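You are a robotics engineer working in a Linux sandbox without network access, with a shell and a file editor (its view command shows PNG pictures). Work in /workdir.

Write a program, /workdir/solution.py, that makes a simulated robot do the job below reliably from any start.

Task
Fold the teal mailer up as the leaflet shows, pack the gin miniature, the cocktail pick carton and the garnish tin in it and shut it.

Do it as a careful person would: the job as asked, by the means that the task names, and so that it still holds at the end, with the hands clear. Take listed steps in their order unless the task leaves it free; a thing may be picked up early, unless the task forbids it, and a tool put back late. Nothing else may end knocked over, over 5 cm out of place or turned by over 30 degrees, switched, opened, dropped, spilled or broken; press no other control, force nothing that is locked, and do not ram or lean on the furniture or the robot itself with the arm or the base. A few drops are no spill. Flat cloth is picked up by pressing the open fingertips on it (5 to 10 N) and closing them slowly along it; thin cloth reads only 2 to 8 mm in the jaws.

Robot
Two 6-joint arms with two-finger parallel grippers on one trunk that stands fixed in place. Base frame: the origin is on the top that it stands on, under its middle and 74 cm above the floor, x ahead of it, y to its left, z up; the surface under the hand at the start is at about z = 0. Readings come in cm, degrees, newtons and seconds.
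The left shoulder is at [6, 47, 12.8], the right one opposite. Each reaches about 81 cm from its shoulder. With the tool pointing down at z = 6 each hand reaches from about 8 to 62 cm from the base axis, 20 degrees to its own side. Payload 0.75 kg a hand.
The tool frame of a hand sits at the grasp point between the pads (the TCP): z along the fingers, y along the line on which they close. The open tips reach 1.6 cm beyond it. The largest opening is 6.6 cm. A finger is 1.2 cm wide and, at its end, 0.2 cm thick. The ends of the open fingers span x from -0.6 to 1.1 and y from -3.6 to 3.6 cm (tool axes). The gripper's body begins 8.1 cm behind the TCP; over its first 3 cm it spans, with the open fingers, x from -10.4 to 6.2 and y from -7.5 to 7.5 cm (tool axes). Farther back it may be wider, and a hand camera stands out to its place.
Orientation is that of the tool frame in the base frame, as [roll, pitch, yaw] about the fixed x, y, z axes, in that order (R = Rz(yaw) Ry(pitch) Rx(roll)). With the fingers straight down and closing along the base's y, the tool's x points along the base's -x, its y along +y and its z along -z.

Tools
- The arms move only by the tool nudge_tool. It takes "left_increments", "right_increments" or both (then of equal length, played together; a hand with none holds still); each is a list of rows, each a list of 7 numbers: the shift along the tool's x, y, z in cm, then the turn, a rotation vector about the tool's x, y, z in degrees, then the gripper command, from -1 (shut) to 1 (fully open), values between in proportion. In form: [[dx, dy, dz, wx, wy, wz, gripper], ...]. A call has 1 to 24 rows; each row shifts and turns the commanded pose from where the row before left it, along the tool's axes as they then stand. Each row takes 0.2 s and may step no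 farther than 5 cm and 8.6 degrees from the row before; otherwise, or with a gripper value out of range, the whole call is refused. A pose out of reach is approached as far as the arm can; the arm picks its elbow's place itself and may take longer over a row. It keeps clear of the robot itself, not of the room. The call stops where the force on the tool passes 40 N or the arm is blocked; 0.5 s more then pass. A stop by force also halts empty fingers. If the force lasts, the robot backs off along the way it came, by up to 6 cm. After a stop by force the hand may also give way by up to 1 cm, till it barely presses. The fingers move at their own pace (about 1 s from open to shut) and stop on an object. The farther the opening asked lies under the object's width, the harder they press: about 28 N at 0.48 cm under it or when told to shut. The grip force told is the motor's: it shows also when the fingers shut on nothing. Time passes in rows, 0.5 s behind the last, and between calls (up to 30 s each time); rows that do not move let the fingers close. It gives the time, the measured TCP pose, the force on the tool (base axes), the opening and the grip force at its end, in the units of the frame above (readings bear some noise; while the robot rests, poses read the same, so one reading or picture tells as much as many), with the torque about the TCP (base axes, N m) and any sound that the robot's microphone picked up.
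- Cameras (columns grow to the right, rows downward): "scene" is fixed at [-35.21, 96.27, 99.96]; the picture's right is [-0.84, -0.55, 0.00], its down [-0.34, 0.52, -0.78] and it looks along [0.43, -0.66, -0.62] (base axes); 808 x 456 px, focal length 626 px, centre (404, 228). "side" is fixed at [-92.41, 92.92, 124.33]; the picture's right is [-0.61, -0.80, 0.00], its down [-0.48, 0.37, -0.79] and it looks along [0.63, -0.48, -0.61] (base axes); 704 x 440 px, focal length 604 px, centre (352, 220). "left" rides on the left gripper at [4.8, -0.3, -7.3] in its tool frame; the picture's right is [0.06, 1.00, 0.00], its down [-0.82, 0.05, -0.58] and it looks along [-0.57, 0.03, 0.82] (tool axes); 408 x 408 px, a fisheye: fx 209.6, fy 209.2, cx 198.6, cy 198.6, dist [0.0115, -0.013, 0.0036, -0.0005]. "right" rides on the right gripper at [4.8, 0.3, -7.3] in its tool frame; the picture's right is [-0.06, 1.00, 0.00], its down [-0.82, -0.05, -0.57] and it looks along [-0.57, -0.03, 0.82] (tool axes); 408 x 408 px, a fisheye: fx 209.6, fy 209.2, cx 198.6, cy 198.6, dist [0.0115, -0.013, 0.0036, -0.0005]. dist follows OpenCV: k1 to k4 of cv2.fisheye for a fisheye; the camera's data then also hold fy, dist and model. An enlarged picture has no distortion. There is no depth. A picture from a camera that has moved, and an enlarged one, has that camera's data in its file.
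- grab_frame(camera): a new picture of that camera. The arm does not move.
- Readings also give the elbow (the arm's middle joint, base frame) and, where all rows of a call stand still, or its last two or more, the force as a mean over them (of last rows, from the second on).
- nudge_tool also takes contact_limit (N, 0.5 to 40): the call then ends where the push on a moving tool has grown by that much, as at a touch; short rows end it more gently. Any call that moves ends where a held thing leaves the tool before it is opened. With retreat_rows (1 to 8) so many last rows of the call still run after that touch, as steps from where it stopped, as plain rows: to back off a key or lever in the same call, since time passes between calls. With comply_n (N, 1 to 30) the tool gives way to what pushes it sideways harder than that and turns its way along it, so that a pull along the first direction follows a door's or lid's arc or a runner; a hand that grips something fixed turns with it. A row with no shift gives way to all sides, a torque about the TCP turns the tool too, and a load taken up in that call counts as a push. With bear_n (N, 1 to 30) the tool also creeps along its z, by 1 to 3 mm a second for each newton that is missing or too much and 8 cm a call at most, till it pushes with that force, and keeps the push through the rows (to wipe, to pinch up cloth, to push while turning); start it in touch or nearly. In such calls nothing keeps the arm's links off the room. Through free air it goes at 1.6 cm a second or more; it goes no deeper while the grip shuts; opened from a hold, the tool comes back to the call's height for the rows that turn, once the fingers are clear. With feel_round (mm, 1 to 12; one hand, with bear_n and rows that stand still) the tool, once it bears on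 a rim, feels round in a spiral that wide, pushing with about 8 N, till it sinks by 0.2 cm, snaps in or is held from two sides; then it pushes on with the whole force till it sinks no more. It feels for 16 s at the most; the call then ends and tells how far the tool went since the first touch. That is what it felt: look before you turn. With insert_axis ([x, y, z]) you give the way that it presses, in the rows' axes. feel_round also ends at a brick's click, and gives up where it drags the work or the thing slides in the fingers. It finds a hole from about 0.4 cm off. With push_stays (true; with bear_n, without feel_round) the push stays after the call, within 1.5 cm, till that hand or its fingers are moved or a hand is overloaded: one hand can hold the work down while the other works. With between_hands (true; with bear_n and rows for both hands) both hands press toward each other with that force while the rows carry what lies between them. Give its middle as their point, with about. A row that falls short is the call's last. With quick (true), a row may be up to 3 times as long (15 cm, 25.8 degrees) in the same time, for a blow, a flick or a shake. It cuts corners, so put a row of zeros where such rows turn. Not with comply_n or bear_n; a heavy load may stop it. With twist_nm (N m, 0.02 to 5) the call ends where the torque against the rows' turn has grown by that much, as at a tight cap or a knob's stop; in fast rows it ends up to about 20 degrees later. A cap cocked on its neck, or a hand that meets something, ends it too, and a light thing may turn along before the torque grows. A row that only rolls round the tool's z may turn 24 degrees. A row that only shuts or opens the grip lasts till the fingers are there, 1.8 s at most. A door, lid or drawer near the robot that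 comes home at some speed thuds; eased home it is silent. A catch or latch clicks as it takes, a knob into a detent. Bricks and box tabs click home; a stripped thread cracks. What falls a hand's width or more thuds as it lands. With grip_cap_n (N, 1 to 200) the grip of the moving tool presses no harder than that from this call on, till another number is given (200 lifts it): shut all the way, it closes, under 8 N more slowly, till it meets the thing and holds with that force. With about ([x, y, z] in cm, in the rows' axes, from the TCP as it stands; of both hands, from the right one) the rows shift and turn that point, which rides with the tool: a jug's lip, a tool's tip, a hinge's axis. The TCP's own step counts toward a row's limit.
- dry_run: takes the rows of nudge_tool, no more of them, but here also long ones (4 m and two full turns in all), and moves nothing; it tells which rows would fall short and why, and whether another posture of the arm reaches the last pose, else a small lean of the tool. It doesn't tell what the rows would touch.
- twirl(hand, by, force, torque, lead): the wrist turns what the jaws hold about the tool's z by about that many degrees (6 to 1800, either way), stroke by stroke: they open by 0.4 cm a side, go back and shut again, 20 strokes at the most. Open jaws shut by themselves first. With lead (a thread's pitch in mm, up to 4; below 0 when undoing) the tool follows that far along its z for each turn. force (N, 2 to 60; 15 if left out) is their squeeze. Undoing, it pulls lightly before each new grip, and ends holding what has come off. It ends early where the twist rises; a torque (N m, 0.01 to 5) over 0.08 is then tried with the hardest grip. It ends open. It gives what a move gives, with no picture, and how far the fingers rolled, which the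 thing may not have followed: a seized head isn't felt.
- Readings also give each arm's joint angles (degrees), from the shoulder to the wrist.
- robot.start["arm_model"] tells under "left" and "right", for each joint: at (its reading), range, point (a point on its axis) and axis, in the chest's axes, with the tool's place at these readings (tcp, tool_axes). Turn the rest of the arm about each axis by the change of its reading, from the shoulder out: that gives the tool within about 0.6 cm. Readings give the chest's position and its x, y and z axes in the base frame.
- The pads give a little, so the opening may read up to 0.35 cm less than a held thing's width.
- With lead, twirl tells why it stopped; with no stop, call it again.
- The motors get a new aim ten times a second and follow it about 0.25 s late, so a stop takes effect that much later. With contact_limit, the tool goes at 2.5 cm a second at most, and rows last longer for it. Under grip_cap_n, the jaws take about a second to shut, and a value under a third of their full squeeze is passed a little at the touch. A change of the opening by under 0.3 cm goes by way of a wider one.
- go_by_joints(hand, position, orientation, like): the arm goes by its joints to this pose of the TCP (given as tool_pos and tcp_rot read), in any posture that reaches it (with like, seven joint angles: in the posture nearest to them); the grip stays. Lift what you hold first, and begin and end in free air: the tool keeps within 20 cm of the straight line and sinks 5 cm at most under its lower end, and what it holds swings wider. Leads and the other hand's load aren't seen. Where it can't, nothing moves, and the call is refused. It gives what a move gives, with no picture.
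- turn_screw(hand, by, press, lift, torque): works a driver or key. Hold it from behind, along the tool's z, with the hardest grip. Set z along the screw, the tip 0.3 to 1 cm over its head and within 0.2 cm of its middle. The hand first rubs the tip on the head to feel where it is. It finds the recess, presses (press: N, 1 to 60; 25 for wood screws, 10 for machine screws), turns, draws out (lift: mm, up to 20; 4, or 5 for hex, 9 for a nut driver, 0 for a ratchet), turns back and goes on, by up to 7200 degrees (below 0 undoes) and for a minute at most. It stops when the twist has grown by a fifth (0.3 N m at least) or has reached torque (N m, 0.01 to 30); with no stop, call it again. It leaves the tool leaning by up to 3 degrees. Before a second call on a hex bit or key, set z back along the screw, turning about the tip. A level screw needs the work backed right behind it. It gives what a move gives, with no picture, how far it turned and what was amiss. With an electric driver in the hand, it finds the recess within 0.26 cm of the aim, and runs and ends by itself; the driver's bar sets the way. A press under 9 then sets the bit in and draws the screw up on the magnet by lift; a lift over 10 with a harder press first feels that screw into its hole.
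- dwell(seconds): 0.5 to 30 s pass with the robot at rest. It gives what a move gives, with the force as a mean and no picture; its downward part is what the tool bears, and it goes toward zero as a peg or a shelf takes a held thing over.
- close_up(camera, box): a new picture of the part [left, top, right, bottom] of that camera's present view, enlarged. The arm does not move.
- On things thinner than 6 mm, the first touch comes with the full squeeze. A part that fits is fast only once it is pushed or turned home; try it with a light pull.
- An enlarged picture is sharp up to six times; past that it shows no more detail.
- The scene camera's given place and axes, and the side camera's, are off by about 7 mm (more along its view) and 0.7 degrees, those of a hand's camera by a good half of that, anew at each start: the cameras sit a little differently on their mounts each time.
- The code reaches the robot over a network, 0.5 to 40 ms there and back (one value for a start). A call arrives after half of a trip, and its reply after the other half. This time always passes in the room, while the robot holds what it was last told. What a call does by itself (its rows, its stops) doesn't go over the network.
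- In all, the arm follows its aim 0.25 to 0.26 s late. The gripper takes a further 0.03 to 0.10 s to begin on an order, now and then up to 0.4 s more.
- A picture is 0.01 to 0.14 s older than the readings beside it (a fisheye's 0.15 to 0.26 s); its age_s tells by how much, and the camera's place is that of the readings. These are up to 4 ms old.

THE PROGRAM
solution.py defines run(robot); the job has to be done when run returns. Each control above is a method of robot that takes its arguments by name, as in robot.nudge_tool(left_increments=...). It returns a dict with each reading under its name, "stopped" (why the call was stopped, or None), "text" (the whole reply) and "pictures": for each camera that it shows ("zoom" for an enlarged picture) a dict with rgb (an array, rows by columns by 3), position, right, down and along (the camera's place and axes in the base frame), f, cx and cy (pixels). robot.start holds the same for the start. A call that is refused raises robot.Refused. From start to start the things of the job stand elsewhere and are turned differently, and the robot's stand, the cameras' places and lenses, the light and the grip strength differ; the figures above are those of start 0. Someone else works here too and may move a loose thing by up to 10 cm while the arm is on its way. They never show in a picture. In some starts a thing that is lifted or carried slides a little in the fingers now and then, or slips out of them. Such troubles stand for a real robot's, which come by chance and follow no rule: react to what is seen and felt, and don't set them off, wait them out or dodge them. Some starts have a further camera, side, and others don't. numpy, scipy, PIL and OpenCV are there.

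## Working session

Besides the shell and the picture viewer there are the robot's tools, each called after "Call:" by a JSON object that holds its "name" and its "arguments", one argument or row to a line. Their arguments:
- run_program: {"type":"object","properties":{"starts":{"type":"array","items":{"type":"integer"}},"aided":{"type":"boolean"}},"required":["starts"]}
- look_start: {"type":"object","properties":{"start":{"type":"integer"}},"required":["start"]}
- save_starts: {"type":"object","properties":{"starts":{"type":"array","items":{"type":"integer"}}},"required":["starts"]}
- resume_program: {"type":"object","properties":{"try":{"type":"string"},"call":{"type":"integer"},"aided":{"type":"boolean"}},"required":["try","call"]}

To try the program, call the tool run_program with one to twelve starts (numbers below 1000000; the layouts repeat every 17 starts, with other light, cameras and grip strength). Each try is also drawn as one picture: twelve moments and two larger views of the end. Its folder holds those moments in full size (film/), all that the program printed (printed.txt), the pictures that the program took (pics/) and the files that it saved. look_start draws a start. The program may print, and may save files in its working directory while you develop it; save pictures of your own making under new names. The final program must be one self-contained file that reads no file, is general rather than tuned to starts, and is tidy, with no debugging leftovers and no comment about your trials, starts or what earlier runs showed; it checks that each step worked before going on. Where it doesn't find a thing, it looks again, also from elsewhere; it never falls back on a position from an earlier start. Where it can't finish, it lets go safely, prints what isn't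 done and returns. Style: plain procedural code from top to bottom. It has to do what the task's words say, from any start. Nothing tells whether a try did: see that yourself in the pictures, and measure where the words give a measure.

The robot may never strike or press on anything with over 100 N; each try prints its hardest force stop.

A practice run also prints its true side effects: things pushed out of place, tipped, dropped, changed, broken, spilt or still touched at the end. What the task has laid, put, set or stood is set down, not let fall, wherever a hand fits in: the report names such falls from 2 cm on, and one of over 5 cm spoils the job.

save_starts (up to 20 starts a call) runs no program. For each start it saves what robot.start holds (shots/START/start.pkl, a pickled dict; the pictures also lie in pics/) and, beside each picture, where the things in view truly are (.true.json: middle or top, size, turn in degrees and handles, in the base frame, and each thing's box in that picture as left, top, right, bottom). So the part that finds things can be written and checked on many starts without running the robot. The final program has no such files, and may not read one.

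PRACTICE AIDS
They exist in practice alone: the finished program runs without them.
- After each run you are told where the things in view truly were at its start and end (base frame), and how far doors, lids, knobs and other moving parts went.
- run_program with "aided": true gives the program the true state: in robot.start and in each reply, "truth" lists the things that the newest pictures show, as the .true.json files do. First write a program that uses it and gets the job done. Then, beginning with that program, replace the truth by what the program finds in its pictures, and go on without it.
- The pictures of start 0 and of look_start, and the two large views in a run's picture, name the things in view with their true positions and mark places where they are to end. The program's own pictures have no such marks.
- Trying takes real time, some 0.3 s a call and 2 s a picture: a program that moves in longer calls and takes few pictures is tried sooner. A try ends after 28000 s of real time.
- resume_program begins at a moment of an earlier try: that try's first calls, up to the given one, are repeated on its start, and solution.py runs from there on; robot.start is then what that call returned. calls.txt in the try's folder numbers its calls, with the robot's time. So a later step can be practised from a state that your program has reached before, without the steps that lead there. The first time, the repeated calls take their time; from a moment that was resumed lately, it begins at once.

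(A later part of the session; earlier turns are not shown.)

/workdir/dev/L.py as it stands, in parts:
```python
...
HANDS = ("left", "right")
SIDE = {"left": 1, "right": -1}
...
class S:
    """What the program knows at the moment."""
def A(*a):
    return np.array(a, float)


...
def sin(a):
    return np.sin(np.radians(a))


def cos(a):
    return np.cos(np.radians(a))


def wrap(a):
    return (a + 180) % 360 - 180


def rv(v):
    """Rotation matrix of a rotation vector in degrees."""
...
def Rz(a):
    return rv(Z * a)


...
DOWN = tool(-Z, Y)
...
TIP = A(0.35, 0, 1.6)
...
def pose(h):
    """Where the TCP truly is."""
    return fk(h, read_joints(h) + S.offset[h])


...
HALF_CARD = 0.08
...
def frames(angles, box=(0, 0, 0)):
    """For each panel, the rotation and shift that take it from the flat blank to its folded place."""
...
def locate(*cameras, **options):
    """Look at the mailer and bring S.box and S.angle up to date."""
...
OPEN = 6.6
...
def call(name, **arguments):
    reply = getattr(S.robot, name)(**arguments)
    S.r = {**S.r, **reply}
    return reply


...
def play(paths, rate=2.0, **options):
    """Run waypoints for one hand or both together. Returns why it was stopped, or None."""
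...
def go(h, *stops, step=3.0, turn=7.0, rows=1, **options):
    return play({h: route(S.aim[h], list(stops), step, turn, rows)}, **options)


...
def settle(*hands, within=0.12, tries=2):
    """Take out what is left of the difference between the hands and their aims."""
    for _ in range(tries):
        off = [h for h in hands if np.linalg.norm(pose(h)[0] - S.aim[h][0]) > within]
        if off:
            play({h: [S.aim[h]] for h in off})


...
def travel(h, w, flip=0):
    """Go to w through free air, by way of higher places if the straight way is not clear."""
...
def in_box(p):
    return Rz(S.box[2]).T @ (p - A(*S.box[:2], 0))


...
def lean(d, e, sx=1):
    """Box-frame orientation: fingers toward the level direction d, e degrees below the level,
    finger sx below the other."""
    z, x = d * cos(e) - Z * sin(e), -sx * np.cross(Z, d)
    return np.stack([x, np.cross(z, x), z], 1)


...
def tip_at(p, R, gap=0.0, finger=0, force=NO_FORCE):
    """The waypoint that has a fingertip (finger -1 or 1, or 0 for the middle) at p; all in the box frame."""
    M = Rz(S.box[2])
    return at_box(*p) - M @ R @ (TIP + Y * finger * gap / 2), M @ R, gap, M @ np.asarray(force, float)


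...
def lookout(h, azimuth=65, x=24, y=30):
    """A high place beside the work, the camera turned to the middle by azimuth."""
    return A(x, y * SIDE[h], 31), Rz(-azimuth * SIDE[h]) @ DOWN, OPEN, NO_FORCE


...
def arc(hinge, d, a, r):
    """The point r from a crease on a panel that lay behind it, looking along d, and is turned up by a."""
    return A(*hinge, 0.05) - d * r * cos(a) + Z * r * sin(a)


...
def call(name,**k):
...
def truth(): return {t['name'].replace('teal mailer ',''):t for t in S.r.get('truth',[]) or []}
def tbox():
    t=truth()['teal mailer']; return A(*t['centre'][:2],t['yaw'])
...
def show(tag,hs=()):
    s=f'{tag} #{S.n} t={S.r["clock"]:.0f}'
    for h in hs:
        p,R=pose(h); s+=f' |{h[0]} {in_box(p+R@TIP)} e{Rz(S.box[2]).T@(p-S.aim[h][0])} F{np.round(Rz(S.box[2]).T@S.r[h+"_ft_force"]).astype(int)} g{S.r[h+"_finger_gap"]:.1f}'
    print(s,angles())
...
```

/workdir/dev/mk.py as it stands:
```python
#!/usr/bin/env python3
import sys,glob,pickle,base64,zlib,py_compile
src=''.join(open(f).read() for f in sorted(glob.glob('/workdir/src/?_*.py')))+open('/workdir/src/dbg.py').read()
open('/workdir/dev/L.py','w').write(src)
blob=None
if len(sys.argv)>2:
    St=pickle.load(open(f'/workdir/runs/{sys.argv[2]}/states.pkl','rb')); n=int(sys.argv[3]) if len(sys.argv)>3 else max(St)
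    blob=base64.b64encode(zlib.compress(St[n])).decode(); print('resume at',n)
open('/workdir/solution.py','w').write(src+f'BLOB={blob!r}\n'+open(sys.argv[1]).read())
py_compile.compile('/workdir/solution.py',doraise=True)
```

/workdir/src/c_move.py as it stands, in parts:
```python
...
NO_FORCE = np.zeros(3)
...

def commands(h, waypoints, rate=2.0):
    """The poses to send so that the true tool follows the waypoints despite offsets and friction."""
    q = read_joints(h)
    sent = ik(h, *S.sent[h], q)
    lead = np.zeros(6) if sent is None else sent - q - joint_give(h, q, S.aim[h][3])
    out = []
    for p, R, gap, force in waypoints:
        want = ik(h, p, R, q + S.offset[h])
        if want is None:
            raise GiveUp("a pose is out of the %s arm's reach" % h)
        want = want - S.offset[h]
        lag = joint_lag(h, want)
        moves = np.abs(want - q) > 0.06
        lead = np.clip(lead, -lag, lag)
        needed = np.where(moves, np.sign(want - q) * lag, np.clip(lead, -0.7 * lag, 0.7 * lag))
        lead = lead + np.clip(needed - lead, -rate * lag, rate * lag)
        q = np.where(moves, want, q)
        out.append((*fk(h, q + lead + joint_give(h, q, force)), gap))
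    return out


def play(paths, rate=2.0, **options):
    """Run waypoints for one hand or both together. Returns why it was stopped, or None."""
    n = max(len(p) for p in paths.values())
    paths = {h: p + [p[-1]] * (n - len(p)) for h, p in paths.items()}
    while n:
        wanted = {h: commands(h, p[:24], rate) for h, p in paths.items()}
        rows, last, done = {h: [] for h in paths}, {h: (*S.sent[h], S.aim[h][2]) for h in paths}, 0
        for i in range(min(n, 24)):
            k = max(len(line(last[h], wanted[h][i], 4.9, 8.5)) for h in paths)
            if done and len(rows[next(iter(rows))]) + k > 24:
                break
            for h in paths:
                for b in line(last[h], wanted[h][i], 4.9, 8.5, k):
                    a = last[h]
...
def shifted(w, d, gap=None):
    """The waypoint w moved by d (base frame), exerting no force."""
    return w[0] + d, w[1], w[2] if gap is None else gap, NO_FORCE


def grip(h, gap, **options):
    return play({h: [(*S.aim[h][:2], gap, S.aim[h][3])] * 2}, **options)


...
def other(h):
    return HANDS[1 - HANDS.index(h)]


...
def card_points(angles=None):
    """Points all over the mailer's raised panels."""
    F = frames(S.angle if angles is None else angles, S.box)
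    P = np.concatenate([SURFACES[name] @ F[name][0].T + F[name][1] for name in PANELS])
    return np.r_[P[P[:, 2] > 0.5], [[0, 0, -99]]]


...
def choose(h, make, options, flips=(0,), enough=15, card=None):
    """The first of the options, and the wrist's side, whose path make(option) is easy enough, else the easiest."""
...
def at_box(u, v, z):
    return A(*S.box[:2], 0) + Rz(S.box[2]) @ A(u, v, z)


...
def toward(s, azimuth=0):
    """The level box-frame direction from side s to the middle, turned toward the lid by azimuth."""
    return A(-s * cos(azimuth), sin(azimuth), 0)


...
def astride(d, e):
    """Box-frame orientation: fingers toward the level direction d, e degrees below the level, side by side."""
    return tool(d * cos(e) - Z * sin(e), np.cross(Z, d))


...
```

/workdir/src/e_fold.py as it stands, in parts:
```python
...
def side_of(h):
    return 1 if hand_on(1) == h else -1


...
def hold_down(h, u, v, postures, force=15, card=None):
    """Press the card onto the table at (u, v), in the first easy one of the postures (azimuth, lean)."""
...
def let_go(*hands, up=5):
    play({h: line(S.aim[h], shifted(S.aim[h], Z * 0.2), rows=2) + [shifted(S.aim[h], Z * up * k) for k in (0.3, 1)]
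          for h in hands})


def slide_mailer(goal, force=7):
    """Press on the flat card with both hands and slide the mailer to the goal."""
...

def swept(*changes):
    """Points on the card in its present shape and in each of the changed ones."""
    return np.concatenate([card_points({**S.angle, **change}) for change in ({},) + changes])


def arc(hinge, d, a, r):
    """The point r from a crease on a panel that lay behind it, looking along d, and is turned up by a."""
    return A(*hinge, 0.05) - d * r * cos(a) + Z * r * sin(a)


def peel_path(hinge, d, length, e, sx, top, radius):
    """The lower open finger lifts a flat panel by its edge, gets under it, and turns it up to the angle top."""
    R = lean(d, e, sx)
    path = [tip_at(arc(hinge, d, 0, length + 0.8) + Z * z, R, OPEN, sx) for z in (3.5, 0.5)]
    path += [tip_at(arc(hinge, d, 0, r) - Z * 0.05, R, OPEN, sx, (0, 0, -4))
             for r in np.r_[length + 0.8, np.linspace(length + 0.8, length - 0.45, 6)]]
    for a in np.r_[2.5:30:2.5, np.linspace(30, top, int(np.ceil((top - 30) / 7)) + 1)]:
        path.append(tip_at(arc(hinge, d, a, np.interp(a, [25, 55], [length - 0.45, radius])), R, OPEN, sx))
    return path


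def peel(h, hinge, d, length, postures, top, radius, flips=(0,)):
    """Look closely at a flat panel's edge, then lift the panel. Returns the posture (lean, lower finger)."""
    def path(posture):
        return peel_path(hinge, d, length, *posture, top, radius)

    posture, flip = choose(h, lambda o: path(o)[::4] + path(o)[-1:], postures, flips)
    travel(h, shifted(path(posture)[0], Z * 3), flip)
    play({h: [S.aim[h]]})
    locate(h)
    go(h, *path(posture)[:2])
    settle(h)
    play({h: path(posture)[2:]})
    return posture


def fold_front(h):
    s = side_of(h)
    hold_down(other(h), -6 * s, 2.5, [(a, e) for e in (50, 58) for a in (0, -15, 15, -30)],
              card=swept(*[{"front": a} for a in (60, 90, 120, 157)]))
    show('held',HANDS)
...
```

Call:
{"name": "resume_program", "arguments": {
  "try": "026_start6",
  "call": 48,
  "aided": true
}}

```text
start 6: the program ran to its end; ended at 255 s after 131 calls; force stops 0; side effects: kit box is still touched; picture: runs/027_start6/film.png
truly, at the start (base frame, cm): teal mailer middle [23.4, 2.9, 0.1], turned 109.0 degrees; gin miniature middle [10.7, -24.0, 1.0], turned 2.0 degrees; teal mailer inside top [23.0, 2.7, 0.2], turned 109.0 degrees; cocktail pick carton middle [4.9, 20.5, 0.9], turned -161.0 degrees; garnish tin middle [26.8, 31.4, 0.9], turned -58.0 degrees; teal mailer left outer wall middle [27.0, -7.8, 0.1], turned to -0.0 degrees (shut 90.0, open 0.0); teal mailer left front ear middle [34.2, -4.7, 0.1], turned to -0.0 degrees (shut 90.0, open 0.0); teal mailer front wall middle [30.9, 5.4, 0.1], turned to 0.0 degrees (shut 90.0, open 0.0); teal mailer left wall top middle [27.9, -10.6, 0.1], turned to 0.0 degrees (shut 90.0, open 0.0); teal mailer left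 inner wall middle [28.8, -13.4, 0.1], turned to 0.0 degrees (shut 90.0, open 0.0); teal mailer left back ear middle [19.3, -9.8, 0.1], turned to 0.0 degrees (shut 90.0, open 0.0); teal mailer back wall middle [15.7, 0.3, 0.1], turned to -0.0 degrees (shut 90.0, open 0.0); teal mailer right front ear middle [27.4, 15.5, 0.1], turned to -0.0 degrees (shut 90.0, open 0.0); teal mailer right outer wall middle [19.7, 13.6, 0.1], turned to -0.0 degrees (shut 90.0, open 0.0); teal mailer left lid wing middle [11.2, -11.6, 0.1], turned to 0.0 degrees (shut 90.0, open 0.0); teal mailer lid middle [8.2, -2.3, 0.1], turned to -0.0 degrees (shut 90.0, open 0.0)
truly, at the end (base frame, cm): teal mailer middle [23.6, -0.2, 0.1], turned 90.0 degrees; gin miniature middle [10.7, -24.0, 1.0], turned 2.0 degrees; teal mailer inside top [23.2, -0.2, 0.2], turned 90.0 degrees; cocktail pick carton middle [4.9, 20.5, 0.9], turned -161.0 degrees; garnish tin middle [26.8, 31.4, 0.9], turned -58.0 degrees; teal mailer back wall middle [15.6, -0.2, 0.1], turned to 0.1 degrees (shut 90.0, open 0.0); teal mailer front wall middle [31.7, -0.1, 0.1], turned to -0.0 degrees (shut 90.0, open 0.0); teal mailer left front ear middle [31.6, -10.8, 0.1], turned to 0.0 degrees (shut 90.0, open 0.0); teal mailer left back ear middle [15.8, -10.9, 0.1], turned to 0.1 degrees (shut 90.0, open 0.0); teal mailer left outer wall middle [23.7, -11.5, 0.1], turned to 0.0 degrees (shut 90.0, open 0.0); teal mailer lid middle [7.6, -0.3, 0.1], turned to -0.1 degrees (shut 90.0, open 0.0); teal mailer right back ear middle [15.7, 10.4, 0.1], turned to 0.1 degrees (shut 90.0, open 0.0); teal mailer right outer wall middle [23.6, 11.1, 0.1], turned to 0.0 degrees (shut 90.0, open 0.0); teal mailer right front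 ear middle [31.5, 10.5, 0.1], turned to 0.0 degrees (shut 90.0, open 0.0); teal mailer left wall top middle [23.7, -14.4, 0.1], turned to -0.1 degrees (shut 90.0, open 0.0); teal mailer left lid wing middle [7.5, -10.0, 0.1], turned to 0.1 degrees (shut 90.0, open 0.0)
truly, parts that move: teal mailer left outer wall turns from 90 (shut) to 0 (open) degrees: -0 at the start, -0 to 0.1 on the way, 0 at the end; teal mailer left front ear turns from 90 (shut) to 0 (open) degrees: -0 at the start, -0 to -0 on the way, 0 at the end; teal mailer front wall turns from 90 (shut) to 0 (open) degrees: 0 at the start, 0 to 12 on the way, -0 at the end; teal mailer left wall top turns from 90 (shut) to 0 (open) degrees: 0 at the start, -0.2 to 0 on the way, -0.1 at the end; teal mailer left inner wall turns from 90 (shut) to 0 (open) degrees: 0 at the start, 0 to 0.2 on the way, 0.1 at the end; teal mailer left back ear turns from 90 (shut) to 0 (open) degrees: 0 at the start, 0 to 0.1 on the way, 0.1 at the end; teal mailer back wall turns from 90 (shut) to 0 (open) degrees: -0 at the start, -0 to 0.1 on the way, 0.1 at the end; teal mailer right front ear turns from 90 (shut) to 0 (open) degrees: -0 at the start, -0 to -0 on the way, 0 at the end
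held #56 t=89 |l [-1.57  3.99  0.55] e[-0.06 -0.01  0.1 ] F[-7  0 22] g0.0  M[23.7, -0.4, 0.1]y91t0
85 4 4 2 1 e0.33 | 12 e-0.21 | 0 e0.43 | 0 e0.40 | 8 e-0.16 [23.17 -0.33 91.71]
85 4 4 0.35 0 e0.50 | 0 e0.39 | 1 e0.46 | 0 e0.43 | 1 e0.59 [23.2 -0.2 91.6]
85 7 4 0.35 0 e0.87 | 0 e0.74 | 11 e0.14 | 0 e0.80 | 0 e0.87 [23.16 -0.24 91.45]
74 4 4 0.35 1 e0.24 | 1 e0.65 | 0 e0.60 | 1 e-0.01 | 0 e0.37 [23.19 -0.15 91.26]
```

```bash
cd /workdir && cat > dev/e16.py <<'E'
def main():
    h='right'; s=-1; sx=-1; d=Y; hinge=(-3,-5.35)
    def st():
        p,Q=pose(h); t=in_box(p+Q@(TIP+Y*sx*3.3)); return '%.2f,%.2f:%.1f'%(t[1],t[2],truth().get('front wall',{'now':-9})['now'])
    for e,N,D,A_ in((75,10,8,(2,4,6)),(75,10,8,(6,)),(75,16,12,(6,)),(88,10,12,(6,)),(88,16,14,(6,)),(60,10,8,(6,)),(60,16,14,(6,)),(48,14,12,(6,))):
      R=lean(d,e,sx)
      def T(r,z,F=(0,0,0),a=0): return tip_at(arc(hinge,d,a,r)+Z*(z-.2),R,OPEN,sx,F)
      try: travel(h,T(5.7,4))
      except GiveUp: continue
      locate(h)
      for rep in range(2):
        go(h,T(5.7,.6)); settle(h); res=[]
        play({h:[T(5.7,.2),T(5.7,0),T(5.7,0,-Z*4)]+[T(5.7-k*.4,0,d*N*k-Z*(4+(D-4)*k*k)) for k in(.3,.6,.8,1,1)]}); res.append(st())
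        for a in A_:
            play({h:[T(5.3,0,N*d,a)]}); res.append(st())
        call('dwell',seconds=2); res.append(st())
        print(e,N,D,*res)
        go(h,T(6.3,.8))
E
python3 dev/mk.py dev/e16.py 027_start6 56; python3 dev/mock.py 6 | tail -1
```

```text
resume at 56
mock ok t= 122 calls 172
```

Call:
{"name": "resume_program", "arguments": {
  "try": "027_start6",
  "call": 56,
  "aided": true
}}

```text
start 6: the program ran to its end; ended at 232 s after 122 calls; force stops 0; side effects: kit box is still touched; picture: runs/028_start6/film.png
truly, at the start (base frame, cm): teal mailer middle [23.4, 2.9, 0.1], turned 109.0 degrees; gin miniature middle [10.7, -24.0, 1.0], turned 2.0 degrees; teal mailer inside top [23.0, 2.7, 0.2], turned 109.0 degrees; cocktail pick carton middle [4.9, 20.5, 0.9], turned -161.0 degrees; garnish tin middle [26.8, 31.4, 0.9], turned -58.0 degrees; teal mailer left outer wall middle [27.0, -7.8, 0.1], turned to -0.0 degrees (shut 90.0, open 0.0); teal mailer left front ear middle [34.2, -4.7, 0.1], turned to -0.0 degrees (shut 90.0, open 0.0); teal mailer front wall middle [30.9, 5.4, 0.1], turned to 0.0 degrees (shut 90.0, open 0.0); teal mailer left wall top middle [27.9, -10.6, 0.1], turned to 0.0 degrees (shut 90.0, open 0.0); teal mailer left inner wall middle [28.8, -13.4, 0.1], turned to 0.0 degrees (shut 90.0, open 0.0); teal mailer left back ear middle [19.3, -9.8, 0.1], turned to 0.0 degrees (shut 90.0, open 0.0); teal mailer back wall middle [15.7, 0.3, 0.1], turned to -0.0 degrees (shut 90.0, open 0.0); teal mailer right front ear middle [27.4, 15.5, 0.1], turned to -0.0 degrees (shut 90.0, open 0.0); teal mailer right outer wall middle [19.7, 13.6, 0.1], turned to -0.0 degrees (shut 90.0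, open 0.0); teal mailer left lid wing middle [11.2, -11.6, 0.1], turned to 0.0 degrees (shut 90.0, open 0.0); teal mailer lid middle [8.2, -2.3, 0.1], turned to -0.0 degrees (shut 90.0, open 0.0)
truly, at the end (base frame, cm): teal mailer middle [23.3, -0.3, 0.1], turned 89.0 degrees; gin miniature middle [10.7, -24.0, 1.0], turned 2.0 degrees; teal mailer inside top [22.9, -0.3, 0.2], turned 89.0 degrees; cocktail pick carton middle [4.9, 20.5, 0.9], turned -161.0 degrees; garnish tin middle [26.8, 31.4, 0.9], turned -58.0 degrees; teal mailer back wall middle [15.3, -0.2, 0.1], turned to 0.1 degrees (shut 90.0, open 0.0); teal mailer front wall middle [31.3, -0.4, 0.1], turned to 0.2 degrees (shut 90.0, open 0.0); teal mailer left front ear middle [31.1, -11.1, 0.1], turned to 0.0 degrees (shut 90.0, open 0.0); teal mailer left back ear middle [15.3, -10.9, 0.1], turned to 0.1 degrees (shut 90.0, open 0.0); teal mailer left outer wall middle [23.2, -11.6, 0.1], turned to 0.0 degrees (shut 90.0, open 0.0); teal mailer lid middle [7.3, -0.1, 0.1], turned to -0.1 degrees (shut 90.0, open 0.0); teal mailer right back ear middle [15.6, 10.4, 0.1], turned to 0.1 degrees (shut 90.0, open 0.0); teal mailer right outer wall middle [23.5, 11.0, 0.1], turned to 0.0 degrees (shut 90.0, open 0.0); teal mailer left wall top middle [23.2, -14.6, 0.1], turned to -0.1 degrees (shut 90.0, open 0.0); teal mailer right front ear middle [31.4, 10.2, 0.1], turned to 0.0 degrees (shut 90.0, open 0.0); teal mailer left lid wing middle [7.1, -9.9, 0.1], turned to 0.1 degrees (shut 90.0, open 0.0)
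truly, parts that move: teal mailer left outer wall turns from 90 (shut) to 0 (open) degrees: -0 at the start, -0 to 0.1 on the way, 0 at the end; teal mailer left front ear turns from 90 (shut) to 0 (open) degrees: -0 at the start, -0 to -0 on the way, 0 at the end; teal mailer front wall turns from 90 (shut) to 0 (open) degrees: 0 at the start, 0 to 9.2 on the way, 0.2 at the end; teal mailer left wall top turns from 90 (shut) to 0 (open) degrees: 0 at the start, -0.1 to 0 on the way, -0.1 at the end; teal mailer left inner wall turns from 90 (shut) to 0 (open) degrees: 0 at the start, 0 to 0.1 on the way, 0.1 at the end; teal mailer left back ear turns from 90 (shut) to 0 (open) degrees: 0 at the start, 0 to 0.1 on the way, 0.1 at the end; teal mailer back wall turns from 90 (shut) to 0 (open) degrees: -0 at the start, -0 to 0.1 on the way, 0.1 at the end; teal mailer right front ear turns from 90 (shut) to 0 (open) degrees: -0 at the start, -0 to -0 on the way, 0 at the end
75 10 8 -10.67,-0.18:0.1 -10.66,-0.17:0.1 -9.69,0.26:0.7 -9.32,0.37:0.7 -9.35,0.45:0.7
75 10 8 -10.63,-0.19:0.8 -10.63,-0.17:0.9 -10.63,0.21:4.9 -10.60,0.42:7.1 -10.55,0.53:8.5
75 10 8 -10.66,-0.17:-0.0 -9.47,0.02:-0.0 -9.26,0.02:-0.0
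75 10 8 -10.62,-0.19:-0.0 -9.33,0.06:-0.0 -9.19,0.07:-0.0
75 16 12 -10.62,-0.19:-0.0 -8.66,0.32:0.5 -8.41,0.47:0.5
75 16 12 -10.55,-0.17:0.4 -10.52,0.05:2.8 -10.51,0.01:2.3
88 10 12 -10.71,-0.21:1.4 -10.64,0.36:7.5 -10.62,0.53:9.2
88 10 12 -10.69,-0.22:0.0 -10.17,0.41:0.7 -9.45,0.51:0.7
88 16 14 -10.67,-0.24:0.7 -10.55,0.31:6.4 -10.50,0.56:8.7
88 16 14 -10.54,-0.22:0.2 -10.47,0.28:3.4 -8.92,0.33:0.8
60 10 8 -10.67,-0.13:0.8 -10.66,0.30:5.2 -9.52,0.54:0.7
60 10 8 -10.65,-0.15:0.7 -10.62,0.16:2.0 -10.60,0.28:3.4
60 16 14 -10.64,-0.12:0.6 -10.62,0.02:1.0 -10.58,0.05:0.9
60 16 14 -10.63,-0.13:1.0 -10.61,0.29:5.4 -10.56,0.51:7.8
48 14 12 -10.65,-0.08:0.0 -10.61,0.13:1.8 -10.60,0.14:1.9
48 14 12 -10.65,-0.09:1.0 -10.64,-0.05:1.0 -10.63,-0.03:1.0
```

```bash
cd /workdir && python3 - <<'E'
s=open('src/c_move.py').read()
s=s.replace("def commands(h, waypoints, rate=2.0):","def commands(h, waypoints):")
s=s.replace("        lead = np.clip(lead, -lag, lag)\n        needed = np.where(moves, np.sign(want - q) * lag, np.clip(lead, -0.7 * lag, 0.7 * lag))\n        lead = lead + np.clip(needed - lead, -rate * lag, rate * lag)\n","        lead = np.where(moves, np.sign(want - q) * lag, np.clip(lead, -0.7 * lag, 0.7 * lag))\n")
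s=s.replace("def play(paths, rate=2.0, **options):","def play(paths, **options):").replace("commands(h, p[:24], rate)","commands(h, p[:24])")
open('src/c_move.py','w').write(s)
s=open('src/e_fold.py').read()
s=s[:s.index('def swept')]
s+='''def swept(*changes):
    """Points on the card in its present shape and in each of the changed ones."""
    return np.concatenate([card_points({**S.angle, **change}) for change in ({},) + changes])


def arc(hinge, d, a, r):
    """The point r from a crease on a panel that lay behind it, looking along d, and is turned up by a."""
    return A(*hinge, 0.05) - d * r * cos(a) + Z * r * sin(a)


def some(path, n=5):
    return [path[i] for i in np.linspace(0, len(path) - 1, n).astype(int)]


def approach(h, make, options, flips=(0,), look=True):
    """Choose a posture for the path make(option), go to its start and look at the mailer from there."""
    option, flip = choose(h, lambda o: some(make(o)), options, flips)
    travel(h, make(option)[0], flip)
    play({h: [S.aim[h]]})
    if look:
        locate(h)
    return option


def lift_front_edge(h, u):
    """Hook the flat front wall's edge with the lower open finger and bend the wall up far enough to stay off the table."""
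    def path(posture):
        R, sx = lean(Y, *posture), posture[1]

        def at(a, r, z=0.0, force=NO_FORCE):
            return tip_at(arc((u, -5.35), Y, a, r) + Z * z, R, OPEN, sx, force)

        return ([at(0, 5.8, 5), at(0, 5.8, 0.45), at(0, 5.8, 0.1), at(0, 5.8, -0.1), at(0, 5.8, -0.1, -4 * Z)]
                + [at(0, 5.8 - 0.5 * k, -0.1, 13 * k * Y - (4 + 7 * k * k) * Z) for k in (0.3, 0.6, 0.8, 1, 1)]
                + [at(a, 5.3, 0, np.interp(a, [20, 50], [13, 6]) * (Y * cos(a / 2) - Z * sin(a / 2)))
                   for a in (6, 13, 21, 30, 39, 47, 52, 52)]
                + [at(52, 5.3), at(45, 7), at(50, 10)])

    s = side_of(h)
    hold_down(other(h), u - 1.5 * s, 4, [(a, e) for a in (-45, -30, -15) for e in (50, 58)], 17)
    posture = approach(h, path, [(e, sx) for e in (60, 67, 74, 81) for sx in (s, -s)])
    go(h, path(posture)[1])
    settle(h)
    play({h: path(posture)[2:]})


def push_front_over(h):
    """Card springs back by nearly half, so the wall is laid far over the floor and held there for a while."""
    def path(posture):
        R, sx = lean(Y, *posture), posture[1]
        steps = [(45, 10), (20, 7.2), (6, 6.4), (8, 5.2), (14, 4.6)] + [(a, 4.3) for a in np.linspace(22, 162, 17)]
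        return [tip_at(arc((5 * s, -5.35), Y, a, r), R, OPEN, sx, -5 * Z * (a > 150)) for a, r in steps]

    s = side_of(h)
    hold_down(other(h), -6 * s, 2.5, [(a, e) for e in (50, 58) for a in (0, -15, 15, -30)],
              card=swept(*[{"front": a} for a in (60, 90, 120, 157)]))
    posture = approach(h, path, [(e, sx) for e in (66, 73, 80) for sx in (-s, s)])
    play({h: path(posture)})
    show('over',HANDS)
    call("dwell", seconds=8)
    play({h: path(posture)[-3:11:-1] + path(posture)[:1]})
    S.angle["front"] = 90


def wall_grip(h, option, gap, roll=0.0):
    """The waypoint for fingers astride the front wall, the mailer rolled up by roll on the far side."""
    (u, e), s = option, side_of(h)
    turn, pivot = rv(Y * s * roll), A(8.55 * s, 0, 0)
    return tip_at(pivot + turn @ (A(u * s, -5.35, 3.0) - pivot), turn @ astride(toward(s), e), gap)


def take_front_wall(h):
    def path(option):
        return [shifted(wall_grip(h, option, 4), Z * 5), wall_grip(h, option, 4), wall_grip(h, option, 0, 15)]

    option = approach(h, path, [(u, e) for u in (4.5, 3) for e in (62, 70, 55, 78)], look=False)
    go(h, path(option)[1])
    settle(h, tries=1)
    grip(h, 0)
    return option


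def carry(h, option, goal):
    """Slide the mailer to the goal by the front wall that the hand holds."""
    start, turn, path = S.box, wrap(goal[2] - S.box[2]), []
    n = int(max(np.linalg.norm((goal - start)[:2]) / 1.5, abs(turn) / 4, 2))
    for k in np.arange(1, n + 1) / n:
        S.box = start + A(*(goal - start)[:2], turn) * k
        path.append(shifted(wall_grip(h, option, 0), Z * 0.3 * (k < 1)))
    play({h: path})


def release(h, gap=3.0, back=5.0):
    """Open the fingers and draw them straight back."""
    grip(h, gap)
    go(h, shifted(S.aim[h], -back * S.aim[h][1][:, 2]))


def wing_grip(h, back, lid, wing, roll, gap, depth=2.2):
    """The waypoint for fingers that reach over the lid wing on the hand's side toward its crease."""
    s = side_of(h)
    R, t = frames({"back": back, "lid": lid, ("wing", s): wing})["wing", s]
    turn, pivot = rv(Y * -s * roll), A(-8.55 * s, 0, 0)
    return tip_at(pivot + turn @ (R @ A(s * (7.7 + depth), 17, HALF_CARD) + t - pivot), turn @ R @ lean(toward(s), 0, -SIDE[h]), gap)


def fold_back(h, option):
    """With the other hand on the front wall: tilt the blank, take a lid wing, and lead the back wall over by it."""
    s, g = side_of(h), other(h)
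    play({g: [wall_grip(g, option, 0, roll) for roll in (3, 6, 9, 12, 15)]})
    call('grab_frame',camera='scene'); show('tilted',HANDS)
    travel(h, wing_grip(h, 0, 0, 15, 15, 5, 7.5), 1)
    settle(h)
    call('grab_frame',camera=h)
    go(h, wing_grip(h, 0, 0, 15, 15, 5), step=1.5)
    settle(h, tries=1)
    grip(h, 0)
    call('grab_frame',camera=h); show('gripped',HANDS)
    steps = np.linspace(0, 1, 8)
    play({g: [wall_grip(g, option, 0, 15 * (1 - k)) for k in steps],
          h: [wing_grip(h, 28 * k, 0, 15 + 5 * k, 15 * (1 - k), 0) for k in steps]})
    release(g)
    show('level',HANDS)
    keys = np.array([(28, 0, 20), (60, -5, 12), (90, -15, 0), (120, -45, 0), (160, -80, 0)])
    poses = [[np.interp(b, keys[:, 0], k) for k in keys.T] for b in np.linspace(28, 160, 23)]
    hold_down(g, -6.5 * s, -2, [(a, e) for e in (50, 58) for a in (0, 15, -15)],
              card=swept(*[{"back": b, "lid": lid} for b, lid, _ in poses[::3]]))
    path = [wing_grip(h, *angles, 0, 0) for angles in poses]
    for i in range(0,23,8):
        play({h: path[i:i+8]}); show('lift',HANDS)
    call("dwell", seconds=8)
    call('grab_frame',camera='scene')
    play({h: [wing_grip(h, *angles, 0, 0) for angles in np.linspace(poses[-1], (98, -42, 0), 12)]})
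    S.angle.update(back=92, lid=-42)
    release(h)
    show('released',HANDS)
'''
open('src/e_fold.py','w').write(s)
E
cat > dev/e17.py <<'E'
def main():
    let_go('left')
    slide_mailer(A(29.3,-3,90)); travel('right',(at_box(-6,0,17),Rz(65)@DOWN,OPEN,NO_FORCE)); locate('right',first=24,shift=3); print(S.box,tbox())
    travel('right',lookout('right'))
    lift_front_edge('right',-3); show('edge',HANDS); S.angle['front']=22
    let_go('left'); travel('right',lookout('right'))
    push_front_over('right'); show('front',HANDS); locate('right'); print(S.angle)
    let_go('left'); travel('right',lookout('right'))
    o=take_front_wall('left'); show('taken',HANDS)
    carry('left',o,A(24,0,90)); call('grab_frame',camera='scene'); show('carried',HANDS)
    fold_back('right',o)
    call('grab_frame',camera='scene'); show('end')
E
python3 dev/mk.py dev/e17.py 026_start6 48; python3 dev/mock.py 6
```

```text
resume at 48
[29.3 -3.  90. ] [ 23.4   2.9 109. ]
{'front': 90}
ain
    fold_back('right',o)
    ~~~~~~~~~^^^^^^^^^^^
  File "/workdir/solution.py", line 997, in fold_back
    hold_down(g, -6.5 * s, -2, [(a, e) for e in (50, 58) for a in (0, 15, -15)],
    ~~~~~~~~~^^^^^^^^^^^^^^^^^^^^^^^^^^^^^^^^^^^^^^^^^^^^^^^^^^^^^^^^^^^^^^^^^^^
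              card=swept(*[{"back": b, "lid": lid} for b, lid, _ in poses[::3]]))
              ^^^^^^^^^^^^^^^^^^^^^^^^^^^^^^^^^^^^^^^^^^^^^^^^^^^^^^^^^^^^^^^^^^^
  File "/workdir/solution.py", line 827, in hold_down
    posture, flip = choose(h, lambda o: [pressing(u, v, *o, s, 4), pressing(u, v, *o, s)], postures, card=card)
                    ~~~~~~^^^^^^^^^^^^^^^^^^^^^^^^^^^^^^^^^^^^^^^^^^^^^^^^^^^^^^^^^^^^^^^^^^^^^^^^^^^^^^^^^^^^^
  File "/workdir/solution.py", line 634, in choose
    raise GiveUp("the %s arm finds no posture for the next move" % h)
<run_path>.GiveUp: the left arm finds no posture for the next move

mock ok t= 109 calls 115
```

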